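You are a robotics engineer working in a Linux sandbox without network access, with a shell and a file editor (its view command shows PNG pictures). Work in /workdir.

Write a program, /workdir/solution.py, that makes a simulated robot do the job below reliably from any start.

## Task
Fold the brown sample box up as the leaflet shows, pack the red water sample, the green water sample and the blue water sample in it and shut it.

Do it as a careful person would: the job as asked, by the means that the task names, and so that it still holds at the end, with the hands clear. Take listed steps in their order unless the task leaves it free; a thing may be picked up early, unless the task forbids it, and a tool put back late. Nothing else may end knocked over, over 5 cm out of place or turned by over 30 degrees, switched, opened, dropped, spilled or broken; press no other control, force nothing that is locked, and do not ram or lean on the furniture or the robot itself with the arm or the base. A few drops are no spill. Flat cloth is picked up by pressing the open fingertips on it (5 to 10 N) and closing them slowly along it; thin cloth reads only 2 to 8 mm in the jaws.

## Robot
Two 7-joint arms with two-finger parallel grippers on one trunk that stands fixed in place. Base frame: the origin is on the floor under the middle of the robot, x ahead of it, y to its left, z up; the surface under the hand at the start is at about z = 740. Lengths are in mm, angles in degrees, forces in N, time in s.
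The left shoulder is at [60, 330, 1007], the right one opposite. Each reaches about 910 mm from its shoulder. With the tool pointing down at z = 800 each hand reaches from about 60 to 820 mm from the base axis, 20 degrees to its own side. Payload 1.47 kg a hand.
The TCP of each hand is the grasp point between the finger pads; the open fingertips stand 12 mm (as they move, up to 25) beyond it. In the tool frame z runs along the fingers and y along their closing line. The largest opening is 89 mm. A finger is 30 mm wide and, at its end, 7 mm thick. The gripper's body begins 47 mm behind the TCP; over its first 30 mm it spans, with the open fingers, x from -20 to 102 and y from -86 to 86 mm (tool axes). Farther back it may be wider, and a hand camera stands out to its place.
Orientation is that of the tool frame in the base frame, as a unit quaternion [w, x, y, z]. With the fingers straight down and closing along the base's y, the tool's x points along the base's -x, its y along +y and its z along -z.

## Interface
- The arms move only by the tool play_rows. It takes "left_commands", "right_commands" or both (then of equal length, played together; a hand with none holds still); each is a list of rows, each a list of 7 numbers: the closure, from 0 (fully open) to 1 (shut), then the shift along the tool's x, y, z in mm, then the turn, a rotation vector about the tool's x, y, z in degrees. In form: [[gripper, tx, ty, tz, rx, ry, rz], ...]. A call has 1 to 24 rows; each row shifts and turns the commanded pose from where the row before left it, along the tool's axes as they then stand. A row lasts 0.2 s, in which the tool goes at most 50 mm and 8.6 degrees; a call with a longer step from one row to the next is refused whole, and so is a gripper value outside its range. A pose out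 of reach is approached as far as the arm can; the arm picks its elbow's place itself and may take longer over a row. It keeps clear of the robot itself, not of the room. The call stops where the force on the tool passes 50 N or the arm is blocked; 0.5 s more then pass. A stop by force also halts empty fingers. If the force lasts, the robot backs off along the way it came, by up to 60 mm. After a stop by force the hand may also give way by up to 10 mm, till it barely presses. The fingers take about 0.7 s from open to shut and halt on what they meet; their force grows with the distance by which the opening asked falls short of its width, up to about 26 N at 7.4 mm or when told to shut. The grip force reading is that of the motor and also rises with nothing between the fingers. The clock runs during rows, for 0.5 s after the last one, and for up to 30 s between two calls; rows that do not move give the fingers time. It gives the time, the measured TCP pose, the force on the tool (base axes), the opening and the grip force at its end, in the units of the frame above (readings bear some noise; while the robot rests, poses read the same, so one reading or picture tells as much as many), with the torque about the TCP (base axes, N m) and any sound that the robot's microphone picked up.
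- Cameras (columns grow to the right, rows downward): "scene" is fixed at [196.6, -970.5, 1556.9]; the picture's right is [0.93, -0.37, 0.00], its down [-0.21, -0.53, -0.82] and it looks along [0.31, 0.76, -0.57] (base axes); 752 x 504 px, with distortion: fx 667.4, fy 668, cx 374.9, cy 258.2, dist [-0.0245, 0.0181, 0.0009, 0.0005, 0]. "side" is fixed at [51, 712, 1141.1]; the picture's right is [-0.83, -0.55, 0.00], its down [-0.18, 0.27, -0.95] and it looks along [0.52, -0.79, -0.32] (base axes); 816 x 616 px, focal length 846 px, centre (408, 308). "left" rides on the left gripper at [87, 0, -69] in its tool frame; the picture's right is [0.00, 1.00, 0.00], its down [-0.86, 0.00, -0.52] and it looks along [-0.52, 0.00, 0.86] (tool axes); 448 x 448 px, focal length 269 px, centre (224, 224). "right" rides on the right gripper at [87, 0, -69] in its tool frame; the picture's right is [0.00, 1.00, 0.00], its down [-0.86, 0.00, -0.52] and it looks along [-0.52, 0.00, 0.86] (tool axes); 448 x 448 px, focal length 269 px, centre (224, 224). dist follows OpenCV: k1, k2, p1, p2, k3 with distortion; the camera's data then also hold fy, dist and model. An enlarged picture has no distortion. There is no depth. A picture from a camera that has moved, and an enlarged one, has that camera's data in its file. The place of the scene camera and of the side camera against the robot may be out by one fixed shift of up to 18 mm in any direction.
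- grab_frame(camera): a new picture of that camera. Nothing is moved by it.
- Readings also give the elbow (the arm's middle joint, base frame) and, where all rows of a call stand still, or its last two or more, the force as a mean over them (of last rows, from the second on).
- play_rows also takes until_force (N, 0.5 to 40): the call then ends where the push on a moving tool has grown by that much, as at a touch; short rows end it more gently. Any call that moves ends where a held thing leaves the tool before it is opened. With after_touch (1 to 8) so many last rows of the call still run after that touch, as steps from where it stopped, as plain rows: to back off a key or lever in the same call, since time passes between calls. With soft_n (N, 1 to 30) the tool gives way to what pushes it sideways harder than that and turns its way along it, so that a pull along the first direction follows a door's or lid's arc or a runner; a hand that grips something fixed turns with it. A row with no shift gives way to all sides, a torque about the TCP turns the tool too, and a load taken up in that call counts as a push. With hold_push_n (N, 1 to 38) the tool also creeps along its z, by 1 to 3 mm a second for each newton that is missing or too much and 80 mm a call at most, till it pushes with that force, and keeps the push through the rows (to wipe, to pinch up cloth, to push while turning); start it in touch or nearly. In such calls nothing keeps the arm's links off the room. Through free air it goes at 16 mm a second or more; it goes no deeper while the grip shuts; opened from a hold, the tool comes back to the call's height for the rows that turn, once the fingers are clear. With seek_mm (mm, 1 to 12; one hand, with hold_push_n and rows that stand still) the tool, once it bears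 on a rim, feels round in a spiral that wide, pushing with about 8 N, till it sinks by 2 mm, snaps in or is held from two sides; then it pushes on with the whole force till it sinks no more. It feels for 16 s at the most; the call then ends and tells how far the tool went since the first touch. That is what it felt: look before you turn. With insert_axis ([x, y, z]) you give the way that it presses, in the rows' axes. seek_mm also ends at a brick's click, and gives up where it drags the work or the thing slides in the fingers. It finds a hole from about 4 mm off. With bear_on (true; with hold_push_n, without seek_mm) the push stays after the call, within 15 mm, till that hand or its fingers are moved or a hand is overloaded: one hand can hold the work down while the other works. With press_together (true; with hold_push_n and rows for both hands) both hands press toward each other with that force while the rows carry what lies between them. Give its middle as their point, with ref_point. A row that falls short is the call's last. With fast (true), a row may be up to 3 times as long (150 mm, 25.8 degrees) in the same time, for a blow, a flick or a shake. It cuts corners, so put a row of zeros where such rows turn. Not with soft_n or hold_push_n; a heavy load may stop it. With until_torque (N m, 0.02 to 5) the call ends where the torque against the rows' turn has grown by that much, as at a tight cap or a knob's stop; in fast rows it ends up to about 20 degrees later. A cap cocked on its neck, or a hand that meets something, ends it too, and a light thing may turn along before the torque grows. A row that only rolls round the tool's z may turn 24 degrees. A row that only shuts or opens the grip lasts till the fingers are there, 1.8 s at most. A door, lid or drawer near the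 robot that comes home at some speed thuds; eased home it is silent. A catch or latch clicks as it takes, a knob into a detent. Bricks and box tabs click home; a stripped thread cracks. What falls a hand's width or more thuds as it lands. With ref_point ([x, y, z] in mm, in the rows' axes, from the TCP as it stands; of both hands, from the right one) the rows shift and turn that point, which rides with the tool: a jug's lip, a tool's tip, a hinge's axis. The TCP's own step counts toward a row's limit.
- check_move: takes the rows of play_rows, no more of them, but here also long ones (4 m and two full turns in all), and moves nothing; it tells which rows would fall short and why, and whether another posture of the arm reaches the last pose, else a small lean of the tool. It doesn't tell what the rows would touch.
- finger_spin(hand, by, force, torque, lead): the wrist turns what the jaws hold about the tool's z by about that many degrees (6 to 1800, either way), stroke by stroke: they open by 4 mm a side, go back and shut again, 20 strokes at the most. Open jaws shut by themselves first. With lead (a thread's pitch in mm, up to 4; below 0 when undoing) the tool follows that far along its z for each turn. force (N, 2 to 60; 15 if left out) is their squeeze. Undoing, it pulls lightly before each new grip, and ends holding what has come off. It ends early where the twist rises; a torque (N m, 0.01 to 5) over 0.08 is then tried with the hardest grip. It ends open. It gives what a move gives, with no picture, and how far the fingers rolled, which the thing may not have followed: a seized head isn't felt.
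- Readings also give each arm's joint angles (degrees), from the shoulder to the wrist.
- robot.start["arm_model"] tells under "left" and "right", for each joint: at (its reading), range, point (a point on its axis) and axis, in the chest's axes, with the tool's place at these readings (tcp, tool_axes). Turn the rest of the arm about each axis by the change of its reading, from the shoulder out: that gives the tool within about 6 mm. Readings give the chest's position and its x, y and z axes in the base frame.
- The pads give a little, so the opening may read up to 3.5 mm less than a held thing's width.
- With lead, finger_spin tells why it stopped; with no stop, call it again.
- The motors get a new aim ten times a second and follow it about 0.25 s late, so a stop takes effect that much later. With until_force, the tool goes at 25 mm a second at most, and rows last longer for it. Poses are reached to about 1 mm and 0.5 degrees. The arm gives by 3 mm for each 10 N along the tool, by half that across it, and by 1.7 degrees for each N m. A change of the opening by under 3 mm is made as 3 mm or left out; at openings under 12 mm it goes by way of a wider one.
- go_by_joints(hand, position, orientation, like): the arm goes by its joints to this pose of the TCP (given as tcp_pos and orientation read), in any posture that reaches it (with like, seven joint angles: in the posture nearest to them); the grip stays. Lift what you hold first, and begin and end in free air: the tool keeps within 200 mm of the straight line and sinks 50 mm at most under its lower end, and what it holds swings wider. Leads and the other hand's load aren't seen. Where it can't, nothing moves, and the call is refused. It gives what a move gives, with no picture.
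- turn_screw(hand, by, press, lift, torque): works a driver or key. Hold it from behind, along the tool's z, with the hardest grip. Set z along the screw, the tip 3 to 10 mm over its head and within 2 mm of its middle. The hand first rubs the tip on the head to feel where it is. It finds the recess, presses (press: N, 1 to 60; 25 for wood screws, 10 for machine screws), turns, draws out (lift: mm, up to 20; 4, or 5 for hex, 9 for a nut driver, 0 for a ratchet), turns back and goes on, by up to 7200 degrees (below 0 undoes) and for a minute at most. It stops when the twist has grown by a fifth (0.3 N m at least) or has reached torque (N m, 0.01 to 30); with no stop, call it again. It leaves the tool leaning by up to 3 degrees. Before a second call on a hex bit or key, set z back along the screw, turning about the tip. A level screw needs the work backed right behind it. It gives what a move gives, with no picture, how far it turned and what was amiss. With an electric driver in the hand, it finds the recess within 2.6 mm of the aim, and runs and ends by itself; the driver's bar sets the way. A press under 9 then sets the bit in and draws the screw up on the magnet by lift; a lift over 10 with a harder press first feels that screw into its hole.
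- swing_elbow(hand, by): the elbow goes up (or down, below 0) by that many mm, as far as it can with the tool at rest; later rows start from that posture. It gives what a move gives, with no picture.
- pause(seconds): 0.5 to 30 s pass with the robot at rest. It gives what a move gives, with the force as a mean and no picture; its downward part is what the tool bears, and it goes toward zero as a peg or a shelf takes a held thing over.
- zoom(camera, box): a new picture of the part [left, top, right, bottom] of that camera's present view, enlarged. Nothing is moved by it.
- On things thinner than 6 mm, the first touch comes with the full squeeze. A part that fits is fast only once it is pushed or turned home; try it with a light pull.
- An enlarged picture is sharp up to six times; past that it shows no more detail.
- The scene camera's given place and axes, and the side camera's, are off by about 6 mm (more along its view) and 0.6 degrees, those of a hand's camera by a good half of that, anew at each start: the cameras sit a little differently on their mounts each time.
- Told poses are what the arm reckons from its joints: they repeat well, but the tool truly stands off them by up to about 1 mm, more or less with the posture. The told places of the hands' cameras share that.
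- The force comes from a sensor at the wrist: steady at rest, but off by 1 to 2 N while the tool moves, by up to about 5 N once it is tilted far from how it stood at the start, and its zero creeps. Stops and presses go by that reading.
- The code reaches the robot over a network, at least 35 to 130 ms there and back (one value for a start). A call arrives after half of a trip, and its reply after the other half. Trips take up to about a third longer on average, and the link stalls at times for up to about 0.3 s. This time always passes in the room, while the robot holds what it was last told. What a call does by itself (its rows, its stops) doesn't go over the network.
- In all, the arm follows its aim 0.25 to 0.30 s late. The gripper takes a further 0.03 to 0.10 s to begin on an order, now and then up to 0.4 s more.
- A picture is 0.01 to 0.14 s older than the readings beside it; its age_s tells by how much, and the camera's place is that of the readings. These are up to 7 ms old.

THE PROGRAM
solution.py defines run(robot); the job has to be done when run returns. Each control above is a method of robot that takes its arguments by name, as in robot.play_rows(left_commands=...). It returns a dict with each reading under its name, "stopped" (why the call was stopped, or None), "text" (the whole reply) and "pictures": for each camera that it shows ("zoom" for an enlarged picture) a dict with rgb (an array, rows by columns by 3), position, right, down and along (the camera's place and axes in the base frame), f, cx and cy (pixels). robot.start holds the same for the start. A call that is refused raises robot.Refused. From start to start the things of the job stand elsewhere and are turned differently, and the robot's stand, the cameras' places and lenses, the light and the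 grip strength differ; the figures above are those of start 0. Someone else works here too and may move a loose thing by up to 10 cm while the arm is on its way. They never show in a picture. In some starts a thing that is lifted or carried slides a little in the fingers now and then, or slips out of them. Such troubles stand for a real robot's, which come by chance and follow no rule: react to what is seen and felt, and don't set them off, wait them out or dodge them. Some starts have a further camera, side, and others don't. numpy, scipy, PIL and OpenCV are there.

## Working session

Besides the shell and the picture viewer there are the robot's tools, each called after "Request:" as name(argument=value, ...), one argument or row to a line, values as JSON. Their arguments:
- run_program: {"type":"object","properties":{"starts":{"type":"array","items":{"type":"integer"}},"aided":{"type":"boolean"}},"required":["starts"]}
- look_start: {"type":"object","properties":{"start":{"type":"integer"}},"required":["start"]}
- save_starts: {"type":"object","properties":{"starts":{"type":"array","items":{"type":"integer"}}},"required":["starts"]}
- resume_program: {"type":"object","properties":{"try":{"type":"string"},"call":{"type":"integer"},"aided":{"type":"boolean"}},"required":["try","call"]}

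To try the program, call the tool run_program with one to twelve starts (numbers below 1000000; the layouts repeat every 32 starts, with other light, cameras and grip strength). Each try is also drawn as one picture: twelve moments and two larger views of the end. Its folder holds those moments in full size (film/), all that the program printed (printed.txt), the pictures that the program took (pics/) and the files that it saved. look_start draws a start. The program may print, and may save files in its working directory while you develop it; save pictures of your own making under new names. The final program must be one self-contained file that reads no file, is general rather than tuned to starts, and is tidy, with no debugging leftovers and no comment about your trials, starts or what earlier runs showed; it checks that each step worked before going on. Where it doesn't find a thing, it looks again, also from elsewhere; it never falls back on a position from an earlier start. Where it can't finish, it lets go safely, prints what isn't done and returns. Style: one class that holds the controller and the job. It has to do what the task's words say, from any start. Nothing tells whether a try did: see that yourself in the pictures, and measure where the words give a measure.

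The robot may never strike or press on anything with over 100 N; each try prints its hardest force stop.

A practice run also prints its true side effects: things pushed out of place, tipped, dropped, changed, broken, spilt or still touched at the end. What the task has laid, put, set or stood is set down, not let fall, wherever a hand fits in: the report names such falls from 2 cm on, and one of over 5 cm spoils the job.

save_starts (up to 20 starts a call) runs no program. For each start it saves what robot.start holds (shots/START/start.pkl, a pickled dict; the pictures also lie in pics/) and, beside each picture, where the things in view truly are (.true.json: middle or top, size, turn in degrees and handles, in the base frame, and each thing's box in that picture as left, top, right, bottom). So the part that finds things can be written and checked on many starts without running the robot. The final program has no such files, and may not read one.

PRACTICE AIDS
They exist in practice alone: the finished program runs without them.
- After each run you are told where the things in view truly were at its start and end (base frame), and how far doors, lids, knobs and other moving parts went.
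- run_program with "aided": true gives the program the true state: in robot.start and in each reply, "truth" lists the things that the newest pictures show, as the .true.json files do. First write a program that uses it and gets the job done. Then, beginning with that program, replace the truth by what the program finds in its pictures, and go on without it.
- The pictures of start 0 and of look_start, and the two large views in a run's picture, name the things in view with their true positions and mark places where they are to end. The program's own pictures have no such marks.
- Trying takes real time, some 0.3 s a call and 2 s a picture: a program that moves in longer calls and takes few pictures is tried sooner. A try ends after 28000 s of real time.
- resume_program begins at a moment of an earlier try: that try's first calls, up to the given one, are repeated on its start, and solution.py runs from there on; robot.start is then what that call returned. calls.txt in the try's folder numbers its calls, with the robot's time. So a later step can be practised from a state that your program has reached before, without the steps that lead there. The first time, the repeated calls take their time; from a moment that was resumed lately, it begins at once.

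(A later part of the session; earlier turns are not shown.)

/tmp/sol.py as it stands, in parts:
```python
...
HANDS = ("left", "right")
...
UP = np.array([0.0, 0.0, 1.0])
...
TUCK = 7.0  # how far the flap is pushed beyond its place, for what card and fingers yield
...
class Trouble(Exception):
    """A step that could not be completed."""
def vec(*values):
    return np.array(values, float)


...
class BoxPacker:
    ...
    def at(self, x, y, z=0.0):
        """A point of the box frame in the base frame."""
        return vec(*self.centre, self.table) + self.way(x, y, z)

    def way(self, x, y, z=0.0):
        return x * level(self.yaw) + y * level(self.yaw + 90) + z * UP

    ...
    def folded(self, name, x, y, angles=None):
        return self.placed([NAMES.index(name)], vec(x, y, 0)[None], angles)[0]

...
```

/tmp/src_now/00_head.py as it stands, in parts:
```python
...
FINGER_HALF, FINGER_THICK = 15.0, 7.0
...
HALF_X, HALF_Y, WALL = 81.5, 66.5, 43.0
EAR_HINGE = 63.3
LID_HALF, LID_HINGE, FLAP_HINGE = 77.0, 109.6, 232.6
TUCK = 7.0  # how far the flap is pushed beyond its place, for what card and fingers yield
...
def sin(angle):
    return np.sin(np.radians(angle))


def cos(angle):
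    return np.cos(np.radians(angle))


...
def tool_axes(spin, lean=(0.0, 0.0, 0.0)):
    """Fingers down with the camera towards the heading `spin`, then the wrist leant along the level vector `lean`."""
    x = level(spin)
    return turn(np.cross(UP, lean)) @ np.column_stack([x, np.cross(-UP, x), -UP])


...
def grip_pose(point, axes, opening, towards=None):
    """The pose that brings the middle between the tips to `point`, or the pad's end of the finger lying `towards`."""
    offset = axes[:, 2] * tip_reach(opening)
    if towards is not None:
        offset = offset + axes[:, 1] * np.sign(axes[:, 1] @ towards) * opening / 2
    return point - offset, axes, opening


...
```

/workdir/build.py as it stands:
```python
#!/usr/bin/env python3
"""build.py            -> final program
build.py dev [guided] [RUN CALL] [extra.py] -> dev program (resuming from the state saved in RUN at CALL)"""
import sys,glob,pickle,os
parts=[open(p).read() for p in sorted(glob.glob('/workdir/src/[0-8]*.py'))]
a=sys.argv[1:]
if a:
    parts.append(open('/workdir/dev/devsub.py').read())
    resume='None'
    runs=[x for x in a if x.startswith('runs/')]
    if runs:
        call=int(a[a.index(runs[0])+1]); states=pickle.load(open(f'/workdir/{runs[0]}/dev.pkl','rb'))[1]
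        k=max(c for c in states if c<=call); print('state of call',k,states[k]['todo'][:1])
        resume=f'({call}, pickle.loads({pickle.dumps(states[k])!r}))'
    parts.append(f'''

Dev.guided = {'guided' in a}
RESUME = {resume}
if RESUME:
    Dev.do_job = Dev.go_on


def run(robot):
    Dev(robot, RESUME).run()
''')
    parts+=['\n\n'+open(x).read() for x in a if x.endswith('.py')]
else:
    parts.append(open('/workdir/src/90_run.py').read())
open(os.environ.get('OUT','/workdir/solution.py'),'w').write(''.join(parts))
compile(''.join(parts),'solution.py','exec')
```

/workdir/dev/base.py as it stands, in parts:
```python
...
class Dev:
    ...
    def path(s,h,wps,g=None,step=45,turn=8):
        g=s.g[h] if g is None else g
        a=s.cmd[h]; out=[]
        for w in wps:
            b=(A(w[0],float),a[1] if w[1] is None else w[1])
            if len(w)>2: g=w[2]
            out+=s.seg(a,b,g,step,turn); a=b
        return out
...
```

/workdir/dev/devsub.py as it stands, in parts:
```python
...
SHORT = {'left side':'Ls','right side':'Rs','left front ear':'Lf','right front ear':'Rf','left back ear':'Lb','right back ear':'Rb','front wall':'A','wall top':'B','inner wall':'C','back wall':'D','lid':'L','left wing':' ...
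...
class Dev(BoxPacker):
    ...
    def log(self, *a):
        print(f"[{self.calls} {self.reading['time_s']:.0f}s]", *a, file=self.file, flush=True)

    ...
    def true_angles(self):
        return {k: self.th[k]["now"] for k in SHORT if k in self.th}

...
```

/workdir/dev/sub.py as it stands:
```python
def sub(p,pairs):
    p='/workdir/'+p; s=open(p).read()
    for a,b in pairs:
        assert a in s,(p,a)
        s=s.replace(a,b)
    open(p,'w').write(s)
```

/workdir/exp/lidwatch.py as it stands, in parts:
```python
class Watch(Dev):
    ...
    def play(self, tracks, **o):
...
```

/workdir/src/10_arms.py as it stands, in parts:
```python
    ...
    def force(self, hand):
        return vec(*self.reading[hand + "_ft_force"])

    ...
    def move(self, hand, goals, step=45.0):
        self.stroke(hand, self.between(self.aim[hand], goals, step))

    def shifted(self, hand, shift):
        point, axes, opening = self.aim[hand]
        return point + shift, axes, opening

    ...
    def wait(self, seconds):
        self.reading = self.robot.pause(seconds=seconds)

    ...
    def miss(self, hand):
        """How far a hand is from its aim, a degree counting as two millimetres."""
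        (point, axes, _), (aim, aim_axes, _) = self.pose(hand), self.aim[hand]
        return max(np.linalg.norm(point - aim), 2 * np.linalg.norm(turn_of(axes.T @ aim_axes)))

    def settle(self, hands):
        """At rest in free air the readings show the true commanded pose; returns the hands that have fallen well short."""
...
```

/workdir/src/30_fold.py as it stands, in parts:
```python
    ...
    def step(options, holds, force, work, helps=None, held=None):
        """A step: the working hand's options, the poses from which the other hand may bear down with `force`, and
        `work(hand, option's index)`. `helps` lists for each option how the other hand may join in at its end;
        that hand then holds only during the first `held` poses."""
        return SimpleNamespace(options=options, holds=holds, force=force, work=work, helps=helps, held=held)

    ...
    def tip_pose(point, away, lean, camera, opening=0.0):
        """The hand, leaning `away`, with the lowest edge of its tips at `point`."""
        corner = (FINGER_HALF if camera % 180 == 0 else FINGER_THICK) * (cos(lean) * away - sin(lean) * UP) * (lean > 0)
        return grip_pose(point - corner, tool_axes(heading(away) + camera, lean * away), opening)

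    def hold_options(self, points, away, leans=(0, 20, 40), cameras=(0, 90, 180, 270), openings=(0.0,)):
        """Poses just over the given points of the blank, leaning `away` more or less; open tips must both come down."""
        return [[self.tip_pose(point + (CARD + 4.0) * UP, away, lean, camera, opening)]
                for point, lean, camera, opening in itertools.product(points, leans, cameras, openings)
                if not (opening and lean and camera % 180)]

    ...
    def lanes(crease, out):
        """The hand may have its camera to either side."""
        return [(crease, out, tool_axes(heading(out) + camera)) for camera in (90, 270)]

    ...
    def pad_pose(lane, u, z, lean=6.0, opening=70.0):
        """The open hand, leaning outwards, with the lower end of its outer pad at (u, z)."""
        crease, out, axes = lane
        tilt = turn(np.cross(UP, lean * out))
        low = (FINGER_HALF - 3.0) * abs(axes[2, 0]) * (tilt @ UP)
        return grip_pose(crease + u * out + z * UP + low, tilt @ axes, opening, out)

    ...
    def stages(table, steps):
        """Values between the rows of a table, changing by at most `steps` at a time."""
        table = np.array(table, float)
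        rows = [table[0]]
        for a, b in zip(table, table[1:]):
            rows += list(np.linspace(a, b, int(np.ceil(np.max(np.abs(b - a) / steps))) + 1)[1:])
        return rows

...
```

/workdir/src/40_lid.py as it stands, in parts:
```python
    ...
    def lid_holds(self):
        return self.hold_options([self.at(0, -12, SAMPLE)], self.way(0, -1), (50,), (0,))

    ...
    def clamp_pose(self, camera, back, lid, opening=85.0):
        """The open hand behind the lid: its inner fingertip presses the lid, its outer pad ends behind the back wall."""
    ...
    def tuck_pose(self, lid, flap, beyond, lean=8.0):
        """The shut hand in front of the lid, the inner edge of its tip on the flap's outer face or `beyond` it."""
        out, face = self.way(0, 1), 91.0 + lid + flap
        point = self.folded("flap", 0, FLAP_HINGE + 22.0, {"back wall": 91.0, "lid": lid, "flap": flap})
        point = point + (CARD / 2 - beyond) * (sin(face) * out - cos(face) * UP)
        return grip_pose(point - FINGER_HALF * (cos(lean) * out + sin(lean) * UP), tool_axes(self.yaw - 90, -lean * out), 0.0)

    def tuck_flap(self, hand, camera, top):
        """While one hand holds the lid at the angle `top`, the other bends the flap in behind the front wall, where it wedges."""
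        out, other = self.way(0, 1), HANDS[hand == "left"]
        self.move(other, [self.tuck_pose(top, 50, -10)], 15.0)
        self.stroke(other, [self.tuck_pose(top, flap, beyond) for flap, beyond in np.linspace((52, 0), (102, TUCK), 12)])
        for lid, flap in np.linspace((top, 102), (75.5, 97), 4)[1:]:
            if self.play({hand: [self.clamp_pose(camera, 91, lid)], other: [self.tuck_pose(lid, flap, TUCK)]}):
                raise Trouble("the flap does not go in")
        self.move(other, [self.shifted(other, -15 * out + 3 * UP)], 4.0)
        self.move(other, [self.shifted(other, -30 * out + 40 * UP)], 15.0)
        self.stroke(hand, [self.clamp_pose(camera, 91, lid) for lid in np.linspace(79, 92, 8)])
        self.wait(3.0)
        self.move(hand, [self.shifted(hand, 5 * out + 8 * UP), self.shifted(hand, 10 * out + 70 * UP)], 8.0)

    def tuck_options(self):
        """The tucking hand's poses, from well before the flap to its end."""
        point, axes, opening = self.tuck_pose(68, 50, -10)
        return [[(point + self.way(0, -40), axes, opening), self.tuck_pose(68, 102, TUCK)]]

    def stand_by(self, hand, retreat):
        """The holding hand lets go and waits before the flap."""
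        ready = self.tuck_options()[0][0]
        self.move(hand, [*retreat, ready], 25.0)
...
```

```bash
cd /workdir && awk -F'[[ ]' '$2>=666 && $2<=686' runs/067_start3075/log.txt | cut -c1-170; echo; echo GOOD first attempts; for r in runs/063_start20{52,66,67}; do echo $r; tac $r/log.txt | awk '/#### +fold the lid/{exit} {print}' | tac | grep -v '##' | sed -n 7,22p | cut -c1-150; done
```

```text
[666 1197s]  7 r tip [ -0.1 -81.8  14.9] e [-0.1  0.8  0.8] F [ 0.  -0.8 -0.3] w 0.0 0.0 g 20.4
[666 1197s] ## pair 18 left 1 right 0
[667 1198s]  5 r tip [ -0.3 -81.9   7.4] e [-0.3  0.5 -6.8] F [-2.5 -2.7 10.2] w 0.0 0.0 g 20.4
[668 1200s]  7 l tip [  0.7 117.1  24.7] e [ 0.7 -0.6 -0.4] F [ 0.3 -0.2  1.3] w 0.0 0.0 g 20.0
[670 1208s] 33 l tip [ 0.4 31.4 52.6] e [ 0.4  0.5 -0.2] F [0.7 2.3 1.5] w 86.8 85.0 g 1.4
[671 1211s]  5 r tip [  -0.2 -128.1   86.1] e [-0.1  0.5  0.5] F [-0.6 -0.6 -0.5] w 0.0 0.0 g 20.5
[672 1211s] ## peek D=85 L=73 F=30 Lw=90 Rw=93
[673 1213s]  3 r tip [ -0.1 -88.9  85.7] e [-0.1 -0.1  0.1] F [-0.5 -0.5 -0.4] w 0.0 0.0 g 20.6
[674 1216s] 12 r tip [  0.4 -64.7  63.8] e [ 0.5 -2.7  0.1] F [ 0.2 -5.5  1.4] w 0.0 0.0 g 21.9
[675 1216s]  1 l tip [ 0.2 32.3 49.9] e [ 0.2  2.4 -1. ] F [ 0.   4.6 -1. ] w 85.5 85.0 g 2.9
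[675 1216s]  1 r tip [  0.2 -65.6  58.5] e [ 0.2 -2.1 -0.2] F [ 0.1 -5.   0.5] w 0.0 0.0 g 22.1
[676 1217s]  1 l tip [ 0.3 31.5 48.7] e [ 0.3  2.4 -0.8] F [-0.2  3.8 -0.5] w 85.5 85.0 g 2.2
[676 1217s]  1 r tip [ -0.3 -66.5  53.9] e [-0.2 -1.7  0.3] F [ 0.8 -4.1  0.6] w 0.0 0.0 g 22.2
[677 1218s]  1 l tip [ 0.2 31.  47.5] e [ 0.2  2.7 -0.5] F [-0.1  4.4 -0.5] w 85.5 85.0 g 2.5
[677 1218s]  1 r tip [  0.3 -66.7  50.9] e [ 0.2 -1.   2.4] F [ 0.1 -3.7  4.4] w 0.0 0.0 g 21.9
[678 1220s]  4 r tip [  0.  -80.9  52.3] e [ 0.  -0.3  0.8] F [-0.3 -0.4 -0.1] w 0.0 0.0 g 21.9
[679 1221s]  4 r tip [   0.1 -110.6   91.9] e [0.1 0.1 0.4] F [ 0.3 -0.4 -0.5] w 0.0 0.0 g 20.1
[680 1224s]  8 l tip [ 1.2 23.5 42.8] e [ 1.2 -1.7  5.4] F [-3.4 -0.8 11.2] w 87.2 85.0 g 7.0
[682 1228s] 10 l tip [ 0.1 30.3 47.5] e [0. 0. 0.] F [ 0.5 -0.3  1.3] w 84.4 85.0 g 0.4
[682 1228s] ## STOP stopped in row 3 (left hand): the held thing left the tool; the commanded pose is now the measured one
[683 1230s]  7 l tip [ -0.   35.2 106.3] e [ 0.  -0.   0.1] F [0.3 0.2 0.5] w 84.4 85.0 g 0.1
[684 1231s]  3 l tip [  0.1  34.2 206.9] e [ 0.1 -1.1  0.1] F [ 0.3 -0.4  0.3] w 84.4 85.0 g 0.0
[684 1231s]  3 r tip [  -0.1 -110.4  203.3] e [-0.1  0.3  0.3] F [-0.1 -0.6 -0.1] w 0.0 0.0 g 20.4
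[685 1234s]  8 l tip [-111.3  153.9  302. ] e [-0.8 -1.1 -0.9] F [ 0.5 -0.1  0.2] w 88.8 88.9 g 0.1
[685 1234s]  8 r tip [  84.7 -169.6  303.1] e [-0.5  1.2  0.2] F [-0.4 -0.5 -0.3] w 88.8 88.9 g 0.0
[686 1235s] elbows (array([  68.,  337., 1304.]), array([0., 0., 0.]), 10) (array([  34., -352., 1303.]), array([0., 0., 0.]), 16)

GOOD first attempts
runs/063_start2052
[472 862s]  8 r tip [  -1.6 -128.2   80.3] e [-1.5  0.5 -5.3] F [-0.7 -0.1  0.5] w 0.0 0.0 g 20.4
[474 864s]  1 r tip [  -0.1 -128.    85.4] e [-0.1  0.7 -0.2] F [-0.8  0.1  0.6] w 0.0 0.0 g 20.2
[475 866s]  6 l tip [-1.  30.7 52.3] e [-1.  -0.   0.1] F [-0.4  0.6  1.6] w 85.2 85.0 g 0.5
[476 867s]  3 r tip [  0.3 -88.   85.5] e [ 0.2  0.6 -0.1] F [-0.5 -0.2  0.3] w 0.0 0.0 g 20.1
[477 870s] 12 r tip [ -0.3 -63.2  63.1] e [-0.4 -1.4 -0.7] F [-0.2 -4.2  1.5] w 0.0 0.0 g 22.0
[478 871s]  1 l tip [-0.4 31.9 50.7] e [-0.4  1.9 -0.2] F [-0.3  3.1 -0.2] w 85.6 85.0 g 2.1
[478 871s]  1 r tip [ -0.3 -64.2  59. ] e [-0.4 -1.   0.2] F [-0.9 -3.8  1.6] w 0.0 0.0 g 21.9
[479 871s]  1 l tip [-0.5 30.7 49.2] e [-0.4  1.6 -0.3] F [-0.2  3.2  1. ] w 85.6 85.0 g 1.9
[479 871s]  1 r tip [ -0.4 -65.1  53.6] e [-0.4 -0.5 -0.1] F [-0.5 -3.3  0.1] w 0.0 0.0 g 22.3
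[480 872s]  1 l tip [-0.5 29.9 47.5] e [-0.4  1.5 -0.5] F [-0.4  2.5  0.6] w 85.6 85.0 g 2.0
[480 872s]  1 r tip [ -0.5 -66.   47.8] e [-0.5 -0.4 -0.7] F [-0.4 -3.4  0.9] w 0.0 0.0 g 21.7
[481 874s]  4 r tip [  0.1 -80.   51.5] e [ 0.1  0.5 -0. ] F [-0.7 -0.1  0.4] w 0.0 0.0 g 20.3
[482 875s]  4 r tip [  -0.5 -110.    91. ] e [-0.5  0.5 -0.5] F [-1.   0.2  0.2] w 0.0 0.0 g 20.4
[483 877s]  8 l tip [-1.4 24.9 37.1] e [-1.3 -0.4  0.7] F [-0.5 -0.2  1.2] w 84.8 85.0 g 0.7
[485 883s] 10 l tip [ -1.   34.7 107.1] e [-1.  -0.6  0.7] F [-0.1 -0.5  0.1] w 84.8 85.0 g 0.0
[486 885s]  3 l tip [ -0.3  36.1 207.1] e [-0.3  0.8  0.8] F [-0.2 -0.2  0.2] w 84.8 85.0 g 0.1
runs/063_start2066
[455 820s]  8 l tip [   1.1 -127.6   82.9] e [ 1.1  1.  -2.7] F [-0.9 -0.  -0.2] w 0.0 0.0 g 19.4
[457 822s]  6 r tip [ 1.7 31.3 52.3] e [1.7 0.6 0.2] F [0.3 0.1 1.4] w 85.0 85.0 g 0.9
[458 824s]  3 l tip [  0.  -88.8  85.7] e [-0.1 -0.1  0.1] F [-0.7 -0.  -0.1] w 0.0 0.0 g 20.1
[459 827s] 12 l tip [  1.  -63.8  62.9] e [ 0.9 -1.9 -0.9] F [-0.6 -4.2 -0.3] w 0.0 0.0 g 18.7
[460 827s]  1 r tip [ 1.1 31.4 51. ] e [1.1 1.4 0. ] F [0.5 3.5 0.9] w 85.8 85.0 g 1.7
[460 827s]  1 l tip [  0.8 -64.7  58.1] e [ 0.7 -1.3 -0.7] F [-1.5 -3.   0.1] w 0.0 0.0 g 19.2
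[461 828s]  1 r tip [ 1.  30.2 49.9] e [1.  1.1 0.3] F [-0.1  2.6  0.2] w 85.8 85.0 g 1.8
[461 828s]  1 l tip [  0.8 -66.4  53.4] e [ 0.7 -1.8 -0.3] F [-0.9 -2.8  0.9] w 0.0 0.0 g 19.2
[462 829s]  1 r tip [ 1.1 29.9 47.9] e [ 1.1  1.5 -0.2] F [-0.1  2.9  0.4] w 85.8 85.0 g 1.8
[462 829s]  1 l tip [  0.8 -66.6  47.8] e [ 0.7 -1.  -0.7] F [ 0.2 -2.8  0.8] w 0.0 0.0 g 19.0
[463 830s]  4 l tip [  0.4 -80.8  50.8] e [ 0.3 -0.2 -0.7] F [-0.9 -0.2  0.2] w 0.0 0.0 g 20.2
[464 832s]  4 l tip [   0.1 -110.3   90.9] e [ 0.   0.3 -0.6] F [-0.6  0.  -0.1] w 0.0 0.0 g 20.1
[465 834s]  8 r tip [ 1.5 26.  36.5] e [1.5 0.7 0.1] F [ 0.8 -0.4  1.7] w 84.7 85.0 g 0.7
[467 840s] 10 r tip [  1.6  35.7 106.4] e [1.6 0.4 0. ] F [-0.3 -0.4 -0.6] w 84.7 85.0 g 0.1
[468 842s]  3 l tip [   0.1 -110.2  201.2] e [-0.   0.4 -1.5] F [-0.7  0.1 -0.1] w 0.0 0.0 g 20.1
[468 842s]  3 r tip [  1.2  35.2 206.6] e [ 1.1 -0.1 -0.1] F [-0.2 -0.5 -0.5] w 84.7 85.0 g 0.0
runs/063_start2067
[418 736s]  8 l tip [   0.8 -129.8   83.2] e [ 0.7 -1.  -2.4] F [ 0.3  0.2 -0.5] w 0.0 0.0 g 19.7
[420 739s]  6 r tip [ 0.3 29.7 52.6] e [ 0.3 -1.   0.4] F [0.9 0.1 1.2] w 85.3 85.0 g 1.1
[421 740s]  3 l tip [ -0.4 -88.5  85.5] e [-0.4  0.2 -0.1] F [ 0.   0.3 -0.2] w 0.0 0.0 g 20.1
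[422 743s] 12 l tip [ -0.7 -63.3  63.2] e [-0.8 -1.4 -0.6] F [ 0.1 -3.8  0.7] w 0.0 0.0 g 21.6
[423 744s]  1 r tip [-0.5 30.9 51.2] e [-0.4  1.   0.2] F [ 0.8  4.  -0.2] w 85.6 85.0 g 2.7
[423 744s]  1 l tip [ -0.8 -64.5  58.7] e [-0.8 -1.2 -0.1] F [-0.2 -3.3  0.7] w 0.0 0.0 g 22.0
[424 745s]  1 r tip [-0.5 30.1 49.6] e [-0.4  1.1  0.1] F [ 0.7  3.1 -1.4] w 85.6 85.0 g 1.7
[424 745s]  1 l tip [ -0.7 -65.6  53.8] e [-0.7 -1.1  0.1] F [-0.  -2.7  0.6] w 0.0 0.0 g 22.7
[425 746s]  1 r tip [ 0.  29.  48.4] e [0.  0.7 0.3] F [ 0.   3.  -1.7] w 85.6 85.0 g 1.9
[425 746s]  1 l tip [ -0.5 -66.7  48. ] e [-0.5 -1.1 -0.5] F [-0.  -2.7  0.9] w 0.0 0.0 g 21.4
[426 747s]  4 l tip [ -0.2 -80.6  51.4] e [-0.2 -0.  -0.1] F [ 0.2  0.2 -0.2] w 0.0 0.0 g 19.7
[427 749s]  4 l tip [   0.1 -110.5   91.5] e [ 0.1  0.1 -0. ] F [0.3 0.1 0. ] w 0.0 0.0 g 19.5
[428 751s]  8 r tip [ 0.1 24.9 37.4] e [ 0.1 -0.4  1. ] F [-0.8  0.3  0.4] w 84.8 85.0 g 0.0
[430 757s] 10 r tip [  0.   35.2 107. ] e [ 0.1 -0.1  0.6] F [ 0.3  0.1 -0.6] w 84.8 85.0 g 0.1
[431 758s]  3 l tip [   0.1 -111.   202.3] e [ 0.2 -0.4  0.2] F [ 0.2  0.1 -0.3] w 0.0 0.0 g 19.2
[431 758s]  3 r tip [ -0.5  35.7 206.6] e [-0.4  0.4  0.5] F [-0.  -0.2 -0.8] w 84.8 85.0 g 0.1
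```

```bash
cd /workdir && cat > /tmp/p.py <<'EOF'
import sys; sys.path.insert(0,'dev')
from sub import sub
s=open('src/40_lid.py').read()
i=s.index("    def tuck_flap("); j=s.index("    def tuck_options(")
s=s[:i]+'''    def tuck_flap(self, hand, camera, top):
        """While one hand holds the lid at the angle `top`, the other bends the flap in behind the front wall, where it
        wedges. If the lid then resists, the flap has landed on the wall and is pushed in further."""
        out, other = self.way(0, 1), HANDS[hand == "left"]
        for depth in TUCK + vec(0, 2, 4):
            self.move(hand, [self.clamp_pose(camera, 91, top)], 4.0)
            self.move(other, [self.tuck_pose(top, 50, -10)], 15.0)
            free = self.force(hand)[2]
            self.stroke(other, [self.tuck_pose(top, flap, beyond) for flap, beyond in np.linspace((52, 0), (102, depth), 12)])
            for lid, flap in np.linspace((top, 102), (75.5, 97), 4)[1:]:
                if self.play({hand: [self.clamp_pose(camera, 91, lid)], other: [self.tuck_pose(lid, flap, depth)]}):
                    raise Trouble("the flap does not go in")
            self.move(other, [self.shifted(other, -15 * out + 3 * UP)], 4.0)
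            self.move(other, [self.shifted(other, -30 * out + 40 * UP)], 15.0)
            self.stroke(hand, [self.clamp_pose(camera, 91, lid) for lid in (79, 80.5, 82)])
            if self.force(hand)[2] < free + 4.0:
                break
        self.stroke(hand, [self.clamp_pose(camera, 91, lid) for lid in np.linspace(83.5, 92, 6)])
        self.wait(3.0)
        self.move(hand, [self.shifted(hand, 5 * out + 8 * UP), self.shifted(hand, 10 * out + 70 * UP)], 8.0)

'''+s[j:]
open('src/40_lid.py','w').write(s)
EOF
python3 /tmp/p.py && cat > exp/lidfault.py <<'EOF'
class Faulty(Dev):
    plan = PLAN
    on = False

    def fold(self, name):
        global TUCK
        TUCK, self.err = self.plan.pop(0) if self.plan else (7.0, 0.0)
        self.log("## FAULT", TUCK, self.err)
        super().fold(name)

    def bear_down(self, hand, force):
        super().bear_down(hand, force)
        self.centre = self.centre + self.way(0, self.err)[:2]

    def stroke(self, hand, track):
        super().stroke(hand, track)
        if self.on:
            self.robot.grab_frame(camera="scene")
            t = self.true_angles()
            self.log("## peek", " ".join(f"{SHORT[k]}={t.get(k, -1):.0f}" for k in ("back wall", "lid", "flap", "wall top")))

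    def tuck_flap(self, *a):
        self.on = True
        super().tuck_flap(*a)
        self.on = False


def run(robot):
    Faulty(robot, RESUME).run()
EOF
sed 's/PLAN/[(-4.0, 0.0)]/' exp/lidfault.py > exp/lf1.py
cat > pk.sh <<'EOF'
#!/bin/bash
# pk.sh RUN : log with peeks joined
cut -c1-150 runs/$1/log.txt | grep -v elbows | awk '/peek/{sub(/^\[[0-9]+ [0-9]+s\] ## peek/,""); printf " |%s",$0; next}{sub(/ [0-9]+s\]/,"]"); printf "\n%s",$0}'
EOF
chmod +x pk.sh; python3 build.py dev runs/064_start3075 523 exp/lf1.py
```

```text
state of call 523 ['lid']
```

Request:
resume_program(
  try="runs/064_start3075",
  call=523,
  aided=true,
)

```text
start 3075: the program ran to its end; ended at 1222 s after 193 calls; force stops 1, the hardest at 50 N; side effects: none; picture: runs/068_start3075/film.png
truly, at the start (base frame, mm): brown sample box middle [411.0, -29.0, 741.0], turned -90.0 degrees; red water sample middle [525.0, -215.0, 754.0], turned 37.0 degrees; brown sample box inside top [412.0, -29.0, 743.0], turned -90.0 degrees; green water sample middle [722.0, -172.0, 754.0], turned 161.0 degrees; blue water sample middle [650.0, 210.0, 754.0], turned 4.0 degrees; brown sample box right back ear middle [498.0, -132.0, 741.0], turned to 0.0 degrees (shut 90.0, open 0.0); brown sample box left lid wing middle [585.0, 64.0, 741.0], turned to 0.0 degrees (shut 90.0, open 0.0); brown sample box left back ear middle [498.0, 74.0, 741.0], turned to 0.0 degrees (shut 90.0, open 0.0); brown sample box right side middle [411.0, -132.0, 741.0], turned to 0.0 degrees (shut 90.0, open 0.0); brown sample box right lid wing middle [585.0, -122.0, 741.0], turned to 0.0 degrees (shut 90.0, open 0.0); brown sample box lid middle [582.0, -29.0, 741.0], turned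 to -0.0 degrees (shut 90.0, open 0.0); brown sample box left side middle [411.0, 74.0, 741.0], turned to 0.0 degrees (shut 90.0, open 0.0); brown sample box right front ear middle [320.0, -132.0, 741.0], turned to -0.0 degrees (shut 90.0, open 0.0); brown sample box back wall middle [499.0, -29.0, 741.0], turned to -0.0 degrees (shut 90.0, open 0.0); brown sample box lid flap middle [660.0, -29.0, 741.0], turned to 0.0 degrees (shut 90.0, open 0.0); brown sample box front wall middle [322.0, -29.0, 741.0], turned to -0.0 degrees (shut 90.0, open 0.0)
truly, at the end (base frame, mm): brown sample box middle [460.0, -58.0, 741.0], turned -31.0 degrees; red water sample middle [407.0, -49.0, 757.0], turned 59.0 degrees; brown sample box inside top [460.0, -56.0, 743.0], turned -31.0 degrees; green water sample middle [451.0, -71.0, 757.0], turned -121.0 degrees; blue water sample middle [487.0, -98.0, 757.0], turned 59.0 degrees; brown sample box wall top middle [427.0, -112.0, 785.0], turned to 77.4 degrees (shut 90.0, open 0.0); brown sample box front wall middle [425.0, -115.0, 763.0], turned to 89.5 degrees (shut 90.0, open 0.0); brown sample box inner wall middle [429.0, -109.0, 765.0], turned to 101.4 degrees (shut 90.0, open 0.0); brown sample box left lid wing middle [425.0, 34.0, 833.0], turned to 89.9 degrees (shut 90.0, open 0.0); brown sample box lid flap middle [485.0, -16.0, 906.0], turned to 29.3 degrees (shut 90.0, open 0.0)
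truly, parts that move: brown sample box right back ear turns from 90 (shut) to 0 (open) degrees: 0 at the start, 0 to 90.4 on the way, 87.9 at the end; brown sample box left lid wing turns from 90 (shut) to 0 (open) degrees: 0 at the start, 0 to 90 on the way, 89.9 at the end; brown sample box left back ear turns from 90 (shut) to 0 (open) degrees: 0 at the start, 0 to 90.4 on the way, 89.4 at the end; brown sample box right side turns from 90 (shut) to 0 (open) degrees: 0 at the start, 0 to 90.7 on the way, 90.6 at the end; brown sample box right lid wing turns from 90 (shut) to 0 (open) degrees: 0 at the start, 0 to 94 on the way, 92.7 at the end; brown sample box lid turns from 90 (shut) to 0 (open) degrees: -0 at the start, -0 to 89.9 on the way, 53.6 at the end; brown sample box left side turns from 90 (shut) to 0 (open) degrees: 0 at the start, 0 to 91.6 on the way, 91.6 at the end; brown sample box right front ear turns from 90 (shut) to 0 (open) degrees: -0 at the start, -0 to 89.6 on the way, 89.6 at the end
While trying to fold the lid: the right hand is blocked.
Stopped: could not fold the lid. Not done: folding the lid.
```

```bash
cd /workdir && ./pk.sh 068_start3075 | grep -v 'w 88.8' | grep -E 'peek|\||##'
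```

```text
[524] ####  fold the lid
[524] ## FAULT -4.0 0.0
[527] ## agreement 0.74 0.9 -0.1
[527] ## hover at [458.3 -56.8] -30.8  err [-0.   1.2] 0.2  true Ls=92 Rs=91 Rf=90 Lb=90 Rb=88 A=89 B=79 C=100 D=51 L=51 Lw=90 Rw=94 F=32
[528] ## pair 18 left 1 right 0
[534]  1 l tip [ 1.4 31.1 51.1] e [ 1.3  0.6 -0.5] F [-0.   0.4  1.2] w 83.6 85.0 g 0.0 | D=88 L=72 F=34 B=79
[536]  3 r tip [ -0.5 -87.9  85.6] e [-0.5  0.8 -0. ] F [-0.2 -0.7 -0.4] w 0.0 0.0 g 23.2 | D=88 L=72 F=34 B=79
[538] 12 r tip [ -0.  -71.8  65.9] e [-0.   0.9  0.4] F [-0.4 -1.9  0.4] w 0.0 0.0 g 21.9 | D=86 L=82 F=43 B=79
[543]  4 r tip [ -0.5 -91.4  53.1] e [-0.5  0.1  0.3] F [-0.9 -0.5 -0.2] w 0.0 0.0 g 21.4 | D=86 L=84 F=37 B=79
[545]  4 r tip [  -0.1 -121.3   92.1] e [-0.1  0.2 -0.7] F [-0.2 -0.4 -0.4] w 0.0 0.0 g 22.4 | D=86 L=81 F=38 B=79
[547]  3 l tip [ 1.6 27.9 42.7] e [ 1.5  1.2 -0.5] F [-0.2 -0.2  1.6] w 84.0 85.0 g 1.3 | D=88 L=86 F=38 B=79
[549]  6 l tip [ 2.4 24.2 42.1] e [ 2.3 -0.9  4.9] F [-3.7 -0.9 11. ] w 86.8 85.0 g 7.7 | D=89 L=89 F=13 B=79
[552] ## STOP stopped in row 3 (left hand): the held thing left the tool; the commanded pose is now the measured one
[553]  7 l tip [  0.3  35.1 106.6] e [ 0.3 -0.1  0.7] F [ 0.1 -0.   0.8] w 83.6 85.0 g 0.0 | D=79 L=63 F=29 B=79
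[561] ## UNTWIST [ 105.7  -33.   -67.1  109.8  -30.1   85.  -115.4] [  60.6  -19.4  -45.5  115.6  -14.2   78.5 -140.5] [ -18.   -46.5    1.3  146
[568] ## check3 0.40  at [458.3 -57. ] -30.9 D=53 L=52 err [-0.2  1. ] 0.3  true Ls=92 Rs=91 Rf=90 Lb=90 Rb=88 A=90 B=79 C=100 D=52 L=53 Lw=90 Rw
[568] ## FAULT 7.0 0.0
[572] ## agreement 0.72 0.6 -0.1
[572] ## hover at [458.3 -57. ] -30.9  err [-0.3  1. ] 0.1  true Ls=92 Rs=91 Rf=90 Lb=90 Rb=88 A=90 B=79 C=100 D=52 L=53 Lw=90 Rw=94 F=30
[573] ## STOP stopped in row 7 (right hand): the force on the tool passed its limit at 50 N (the readings are from after the stop); th
[573] ## TROUBLE the right hand is blocked
[585] ## check3 0.39  at [459.6 -55.7] -30.7 D=52 L=52 err [-0.4  1.3] 0.2  true Ls=92 Rs=91 Rf=90 Lb=90 Rb=88 A=90 B=78 C=101 D=51 L=52 Lw=90 R
[585] ## FAULT 7.0 0.0
[588] ## agreement 0.72 0.6 -0.2
[588] ## hover at [459.6 -55.7] -30.7  err [-0.4  1.3] 0.3  true Ls=92 Rs=91 Rf=90 Lb=90 Rb=88 A=90 B=78 C=101 D=51 L=52 Lw=90 Rw=94 F=30
[589] ## pair 18 left 1 right 0
[595]  1 l tip [ 0.1 30.9 52.2] e [ 0.1  0.2 -0. ] F [-0.1  0.1  1.2] w 85.3 85.0 g 0.3 | D=87 L=72 F=30 B=78
[597]  3 r tip [  0.4 -89.   85.2] e [ 0.5 -0.3 -0.4] F [-0.3 -0.9 -0.8] w 0.0 0.0 g 23.1 | D=87 L=73 F=30 B=78
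[599] 12 r tip [  0.3 -64.5  63. ] e [ 0.4 -2.6 -0.8] F [ 0.1 -5.1  0.7] w 0.0 0.0 g 22.3 | D=86 L=85 F=41 B=78
[604]  4 r tip [  0.3 -80.7  51.7] e [ 0.3 -0.1  0.2] F [-0.6 -0.8  0.6] w 0.0 0.0 g 22.0 | D=88 L=86 F=33 B=78
[606]  4 r tip [  -0.2 -110.8   91.1] e [-0.2 -0.3 -0.4] F [-0.3 -0.7 -0.7] w 0.0 0.0 g 22.6 | D=87 L=80 F=34 B=78
[608]  3 l tip [ 0.6 27.3 44.3] e [0.5 0.6 0.6] F [ 0.6 -0.4  1.3] w 85.3 85.0 g 0.8 | D=88 L=85 F=34 B=78
[610]  6 l tip [ 2.4 24.4 43. ] e [ 2.3 -0.8  6. ] F [-2.9  0.7 10. ] w 86.4 85.0 g 7.4 | D=89 L=89 F=12 B=78
[613] ## STOP stopped in row 3 (left hand): the held thing left the tool; the commanded pose is now the measured one
[614]  7 l tip [  0.3  34.9 106.6] e [ 0.3 -0.3  0.4] F [ 0.4 -0.   0.6] w 84.4 85.0 g 0.0 | D=79 L=63 F=28 B=78
[625] ## check3 0.39  at [460.1 -55.8] -30.9 D=52 L=53 err [-0.2  1.1] 0.3  true Ls=92 Rs=91 Rf=90 Lb=90 Rb=88 A=90 B=78 C=101 D=52 L=53 Lw=90 R
[625] ## FAULT 7.0 0.0
[628] ## agreement 0.74 0.4 -0.1
[628] ## hover at [460.1 -55.8] -30.9  err [-0.2  1.2] 0.1  true Ls=92 Rs=91 Rf=90 Lb=90 Rb=88 A=90 B=78 C=101 D=52 L=53 Lw=90 Rw=93 F=29
[629] ## pair 18 left 1 right 0
[635]  1 l tip [-0.3 31.4 52.8] e [-0.3  0.7  0.8] F [0.2 0.1 1.6] w 84.8 85.0 g 0.1 | D=86 L=73 F=30 B=78
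[637]  3 r tip [ -0.5 -88.5  85.5] e [-0.4  0.2 -0.1] F [-0.3 -0.2 -0.5] w 0.0 0.0 g 23.3 | D=86 L=73 F=31 B=78
[639] 12 r tip [ -0.6 -63.6  62.8] e [-0.5 -1.8 -1. ] F [-0.1 -5.7  0.6] w 0.0 0.0 g 22.0 | D=86 L=85 F=40 B=78
[644]  4 r tip [ -0.1 -80.5  51.3] e [-0.   0.  -0.2] F [-0.6 -0.5  0. ] w 0.0 0.0 g 22.3 | D=88 L=86 F=31 B=78
[646]  4 r tip [  -0.4 -110.2   90.5] e [-0.4  0.2 -1. ] F [-0.5 -0.4 -0.4] w 0.0 0.0 g 22.8 | D=87 L=79 F=32 B=78
[648]  3 l tip [-0.1 26.5 44.3] e [-0.1 -0.1  0.7] F [-0.2 -0.   1.6] w 84.8 85.0 g 0.6 | D=88 L=85 F=32 B=78
[650]  6 l tip [ 0.8 24.6 42.9] e [ 0.8 -0.6  5.7] F [-2.5  0.4  9.3] w 86.8 85.0 g 7.4 | D=88 L=90 F=13 B=78
[653] ## STOP stopped in row 3 (left hand): the held thing left the tool; the commanded pose is now the measured one
[654]  7 l tip [ -0.5  35.2 106.3] e [-0.6 -0.1  0.2] F [0.4 0.1 0.4] w 84.0 85.0 g 0.0 | D=79 L=63 F=28 B=78
[662] ## UNTWIST [  68.7  -15.3  -45.7  113.2  -11.    78.  -133.9] [  37.2  -13.4  -23.7  115.5   -5.4   76.9 -145.1] [ -18.2  -46.6    1.2  14
[670] ## check3 0.39  at [459.7 -56.1] -31.1 D=52 L=53 err [-0.1  0.9] -0.1  true Ls=92 Rs=91 Rf=90 Lb=90 Rb=88 A=90 B=78 C=101 D=52 L=53 Lw=90 
[670] ## FAULT 7.0 0.0
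[673] ## agreement 0.73 0.3 -0.1
[673] ## hover at [459.7 -56.1] -31.1  err [0.  0.9] -0.1  true Ls=92 Rs=91 Rf=90 Lb=90 Rb=88 A=90 B=78 C=101 D=52 L=53 Lw=90 Rw=93 F=29
[674] ## pair 18 left 1 right 0
[680]  1 l tip [ 0.6 30.5 52.4] e [ 0.6 -0.   0.3] F [0.3 0.2 1.3] w 84.8 85.0 g 0.2 | D=87 L=71 F=29 B=77
[682]  3 r tip [  0.  -87.8  85.8] e [0.1 1.  0.2] F [ 0.1 -0.8 -0.5] w 0.0 0.0 g 23.1 | D=87 L=72 F=29 B=77
[684] 12 r tip [  0.1 -64.2  63.1] e [ 0.2 -2.1 -0.6] F [ 0.1 -6.5  1.2] w 0.0 0.0 g 22.1 | D=86 L=85 F=38 B=77
[689]  4 r tip [  0.  -81.1  51.4] e [ 0.  -0.5 -0.1] F [-0.2 -0.8 -0.2] w 0.0 0.0 g 22.4 | D=89 L=86 F=31 B=77
[691]  4 r tip [  -0.3 -110.2   91.5] e [-0.2  0.4 -0. ] F [-0.1 -0.5 -0.3] w 0.0 0.0 g 23.0 | D=87 L=79 F=32 B=77
[693]  3 l tip [ 0.  26.2 44. ] e [ 0.  -0.4  0.4] F [ 0.2 -0.3  1.6] w 84.8 85.0 g 1.0 | D=87 L=86 F=32 B=77
[695]  6 l tip [ 1.7 23.6 43.1] e [ 1.7 -1.6  5.9] F [-1.8 -0.5  9.1] w 86.8 85.0 g 5.7 | D=88 L=90 F=14 B=77
[698] ## STOP stopped in row 3 (left hand): the held thing left the tool; the commanded pose is now the measured one
[699]  7 l tip [ -0.1  35.7 106.3] e [-0.1  0.4  0.2] F [0.6 0.1 0.5] w 84.0 85.0 g 0.1 | D=79 L=63 F=28 B=77
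[706] ## UNTWIST [  27.1   -8.1   -6.6  111.3   -1.2   76.6 -139.5] [  59.2  -17.9  -44.8  114.9  -12.9   78.6 -141.7] [  27.    -8.1   -6.5  11
[714] ## check3 0.39  at [459.2 -56.9] -31.2 D=52 L=54 err [-0.3  1.1] -0.0  true Ls=92 Rs=91 Rf=90 Lb=89 Rb=88 A=90 B=77 C=101 D=52 L=54 Lw=90 
[716] ## END ['lid']
```

```bash
cd /workdir && cat > /tmp/p.py <<'EOF'
s=open('src/40_lid.py').read()
i=s.index("    def tuck_flap(")
s=s[:i]+'''    def edge_pose(self, flap, beyond):
        """The shut hand, leaning over the box, with its side against the flap's edge or `beyond` it."""
        out = self.way(0, 1)
        edge = self.folded("flap", 0, FLAP_END, {"back wall": 91.0, "lid": 68.0, "flap": flap})
        return grip_pose(edge + (beyond - FINGER_HALF) * out - 3 * UP, tool_axes(self.yaw - 90, 10 * out), 0.0)

    def tuck_ends(self):
        """The tucking hand's poses well before the flap, and with the flap bent in."""
        point, axes, opening = self.tuck_pose(68, 50, -10)
        return [(point + self.way(0, -40), axes, opening), self.tuck_pose(68, 102, TUCK)]

    def stand_by(self, hand, retreat):
        """The holding hand lets go and waits before the flap."""
        self.move(hand, retreat + self.tuck_ends()[:1], 25.0)
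        self.bearing.discard(hand)
        if self.settle([hand]):
            self.move(hand, self.tuck_ends()[:1])

    def tuck_flap(self, hand, camera):
        """One hand brings the lid down while the other bends the flap in behind the front wall, where it wedges."""
        out, other = self.way(0, 1), HANDS[hand == "left"]
        self.move(other, [self.tuck_pose(68, 50, -10)], 15.0)
        self.stroke(other, [self.tuck_pose(68, flap, beyond) for flap, beyond in np.linspace((52, 0), (102, TUCK), 12)])
        for lid, flap in np.linspace((68, 102), (75.5, 97), 4)[1:]:
            if self.play({hand: [self.clamp_pose(camera, 91, lid)], other: [self.tuck_pose(lid, flap, TUCK)]}):
                raise Trouble("the flap does not go in")
        self.move(other, [self.shifted(other, -15 * out + 3 * UP)], 4.0)
        self.move(other, [self.shifted(other, -30 * out + 40 * UP)], 15.0)
        self.stroke(hand, [self.clamp_pose(camera, 91, lid) for lid in np.linspace(79, 92, 8)])
        self.wait(3.0)
        self.move(hand, [self.shifted(hand, 5 * out + 8 * UP), self.shifted(hand, 10 * out + 70 * UP)], 8.0)

    def shut_lid(self):
        """Pushes the lid over, which brings the back wall upright, and on down until the flap can be tucked in."""
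        out, cameras = self.way(0, 1), (90, 270)
        upright, lowered = self.stages([(50, 25), (90, 25), (91, 38)], 5.0), self.stages([(91, 38), (91, 68)], 5.0)

        def work(hand, index):
            self.move(hand, [self.clamp_pose(cameras[index], *row) for row in upright], 15.0)
            self.stand_by(HANDS[hand == "left"], [self.tip_pose(self.at(0, y, z), -out, lean, 0)
                                                  for y, z, lean in ((-15, 40, 50), (-45, 56, 42), (-95, 62, 24))])
            self.stroke(hand, [self.clamp_pose(cameras[index], *row) for row in lowered[1:]])
            self.tuck_flap(hand, cameras[index])

        options = []
        for camera in cameras:
            point, axes, opening = self.clamp_pose(camera, *upright[0])
            options.append([(point + 35 * out, axes, opening),
                            *(self.clamp_pose(camera, *row) for row in ((70, 25), (91, 38), (91, 92), (91, 55), (91, 68)))])
        return self.step(options, self.lid_holds(), 14.0, work, [[self.tuck_ends()]] * 2, held=3)

    def shut_sprung_lid(self):
        """A lid that has been down before is so bent that its wings would land on the ears, and its flap may be bent back.
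        So the shut hand pushes the back wall itself and opens along the lid; the other backs the box, then creases the flap anew."""
        out, cameras = self.way(0, 1), (90, 270)
        u, z = WALL * cos(self.angles["back wall"]), WALL * sin(self.angles["back wall"]) - 9
        table = [(u + 25, z, 42, 0), (u + 8, z, 42, 0), (4.5, 33.5, 42, 0), (4.5, 40, 42, 0), (3, 39, 42, 15), (1.5, 35, 38, 40)]
        tracks = [[*(self.pad_pose(lane, *row) for row in self.stages(table, [4, 3, 4, 5])), self.clamp_pose(camera, 91, 68)]
                  for lane, camera in zip(self.lanes(self.at(0, HALF_Y), out), cameras)]
        creasing = [self.edge_pose(*row) for row in self.stages([(35, -20), (35, 4), (60, 7), (85, 7)], [5, 4])]

        def work(hand, index):
            other = HANDS[hand == "left"]
            self.move(other, [self.shifted(other, 9 * UP), self.shifted(other, 9 * UP + 9 * out)], 4.0)
            self.move(hand, tracks[index], 4.0)
            if self.miss(hand) > 7:
                raise Trouble("the lid is caught")
            self.stand_by(other, [self.tip_pose(self.at(0, -115, 25), -out, 30, 0)])
            self.move(other, creasing, 10.0)
            self.wait(6.0)
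            self.move(other, [self.edge_pose(85, -25), self.tuck_ends()[0]], 12.0)
            self.tuck_flap(hand, cameras[index])

        options = [[track[0], track[-8], self.clamp_pose(camera, 91, 92), track[-1]] for track, camera in zip(tracks, cameras)]
        holds = self.hold_options([self.at(0, -HALF_Y - 37)], -out, (30,), (0,))
        return self.step(options, holds, 8.0, work, [[self.tuck_ends() + creasing[-1:]]] * 2)
'''
open('src/40_lid.py','w').write(s)
import sys; sys.path.insert(0,'dev')
from sub import sub
sub('src/00_head.py',[("LID_HALF, LID_HINGE, FLAP_HINGE = 77.0, 109.6, 232.6","LID_HALF, LID_HINGE, FLAP_HINGE, FLAP_END = 77.0, 109.6, 232.6, 267.0")])
sub('exp/lidfault.py',[('''    def tuck_flap(self, *a):
        self.on = True
''','''    def stand_by(self, *a):
        self.on = True
        super().stand_by(*a)

    def tuck_flap(self, *a):
''')])
EOF
python3 /tmp/p.py && sed 's/PLAN/[(-8.0, 0.0), (-2.0, 0.0), (1.0, 0.0)]/' exp/lidfault.py > exp/lf1.py && python3 build.py dev runs/064_start3075 523 exp/lf1.py
```

```text
state of call 523 ['lid']
```

Request:
resume_program(
  try="runs/064_start3075",
  call=523,
  aided=true,
)

```text
start 3075: the program ran to its end; ended at 1169 s after 51 calls; force stops 0; side effects: none; picture: runs/069_start3075/film.png
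truly, at the start (base frame, mm): brown sample box middle [411.0, -29.0, 741.0], turned -90.0 degrees; red water sample middle [525.0, -215.0, 754.0], turned 37.0 degrees; brown sample box inside top [412.0, -29.0, 743.0], turned -90.0 degrees; green water sample middle [722.0, -172.0, 754.0], turned 161.0 degrees; blue water sample middle [650.0, 210.0, 754.0], turned 4.0 degrees; brown sample box right back ear middle [498.0, -132.0, 741.0], turned to 0.0 degrees (shut 90.0, open 0.0); brown sample box left lid wing middle [585.0, 64.0, 741.0], turned to 0.0 degrees (shut 90.0, open 0.0); brown sample box left back ear middle [498.0, 74.0, 741.0], turned to 0.0 degrees (shut 90.0, open 0.0); brown sample box right side middle [411.0, -132.0, 741.0], turned to 0.0 degrees (shut 90.0, open 0.0); brown sample box right lid wing middle [585.0, -122.0, 741.0], turned to 0.0 degrees (shut 90.0, open 0.0); brown sample box lid middle [582.0, -29.0, 741.0], turned to -0.0 degrees (shut 90.0, open 0.0); brown sample box left side middle [411.0, 74.0, 741.0], turned to 0.0 degrees (shut 90.0, open 0.0); brown sample box right front ear middle [320.0, -132.0, 741.0], turned to -0.0 degrees (shut 90.0, open 0.0); brown sample box back wall middle [499.0, -29.0, 741.0], turned to -0.0 degrees (shut 90.0, open 0.0); brown sample box lid flap middle [660.0, -29.0, 741.0], turned to 0.0 degrees (shut 90.0, open 0.0); brown sample box front wall middle [322.0, -29.0, 741.0], turned to -0.0 degrees (shut 90.0, open 0.0)
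truly, at the end (base frame, mm): brown sample box middle [458.0, -58.0, 741.0], turned -31.0 degrees; red water sample middle [419.0, -30.0, 757.0], turned 59.0 degrees; brown sample box inside top [459.0, -56.0, 743.0], turned -31.0 degrees; green water sample middle [462.0, -51.0, 757.0], turned -120.0 degrees; blue water sample middle [499.0, -77.0, 757.0], turned 59.0 degrees; brown sample box wall top middle [426.0, -112.0, 785.0], turned to 79.2 degrees (shut 90.0, open 0.0); brown sample box front wall middle [424.0, -115.0, 763.0], turned to 89.4 degrees (shut 90.0, open 0.0); brown sample box inner wall middle [428.0, -109.0, 765.0], turned to 99.7 degrees (shut 90.0, open 0.0); brown sample box left lid wing middle [425.0, 37.0, 835.0], turned to 90.0 degrees (shut 90.0, open 0.0); brown sample box lid flap middle [487.0, -10.0, 908.0], turned to 31.6 degrees (shut 90.0, open 0.0)
truly, parts that move: brown sample box right back ear turns from 90 (shut) to 0 (open) degrees: 0 at the start, 0 to 87.9 on the way, 87.9 at the end; brown sample box left lid wing turns from 90 (shut) to 0 (open) degrees: 0 at the start, 0 to 90 on the way, 90 at the end; brown sample box left back ear turns from 90 (shut) to 0 (open) degrees: 0 at the start, 0 to 90 on the way, 90 at the end; brown sample box right side turns from 90 (shut) to 0 (open) degrees: 0 at the start, 0 to 90.7 on the way, 90.7 at the end; brown sample box right lid wing turns from 90 (shut) to 0 (open) degrees: 0 at the start, 0 to 94 on the way, 94 at the end; brown sample box lid turns from 90 (shut) to 0 (open) degrees: -0 at the start, -0 to 50.8 on the way, 50.8 at the end; brown sample box left side turns from 90 (shut) to 0 (open) degrees: 0 at the start, 0 to 91.6 on the way, 91.6 at the end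; brown sample box right front ear turns from 90 (shut) to 0 (open) degrees: -0 at the start, -0 to -0 on the way, -0 at the end
While trying to fold the lid: the hands cannot both reach the lid.
While trying to fold the lid: the hands cannot both reach the lid.
While trying to fold the lid: the hands cannot both reach the lid.
While trying to fold the lid: the hands cannot both reach the lid.
While trying to fold the lid: the hands cannot both reach the lid.
Stopped: could not fold the lid. Not done: folding the lid.
```

```bash
cd /workdir && ./pk.sh 069_start3075 | grep -v 'w 88.8' | grep -E 'peek|\||##' | grep -vE 'agreement|hover|UNTW'
```

```text
[524] ####  fold the lid
[524] ## FAULT -8.0 0.0
[524] ## TROUBLE the hands cannot both reach the lid
[536] ## check3 0.39  at [458.3 -56.4] -30.8 D=52 L=50 err [-0.   1.6] 0.4  true Ls=92 Rs=91 Lb=90 Rb=88 A=89 B=79 C=100 D=51 L=51 Lw=90 Rw=94 F=
[536] ## FAULT -2.0 0.0
[536] ## TROUBLE the hands cannot both reach the lid
[545] ## check3 0.39  at [458.2 -56.6] -30.7 D=52 L=51 err [-0.1  1.3] 0.4  true Ls=92 Rs=91 Lb=90 Rb=88 A=89 B=79 C=100 D=51 L=51 Lw=90 Rw=94 F
[545] ## FAULT 1.0 0.0
[545] ## TROUBLE the hands cannot both reach the lid
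[554] ## check3 0.39  at [458.1 -56.7] -30.7 D=52 L=51 err [-0.2  1.3] 0.4  true Ls=92 Rs=91 Lb=90 Rb=88 A=89 B=79 C=100 D=51 L=51 Lw=90 Rw=94 F
[554] ## FAULT 7.0 0.0
[554] ## TROUBLE the hands cannot both reach the lid
[563] ## check3 0.39  at [458.1 -56.9] -30.7 D=52 L=51 err [-0.2  1. ] 0.4  true Ls=92 Rs=91 Lb=90 Rb=88 A=89 B=79 C=100 D=51 L=51 Lw=90 Rw=94 F
[563] ## FAULT 7.0 0.0
[563] ## TROUBLE the hands cannot both reach the lid
[572] ## check3 0.39  at [458.5 -56.5] -30.8 D=53 L=49 err [0.2 1.4] 0.4  true Ls=92 Rs=91 Lb=90 Rb=88 A=89 B=79 C=100 D=51 L=51 Lw=90 Rw=94 F=3
[574] ## END ['lid']
```

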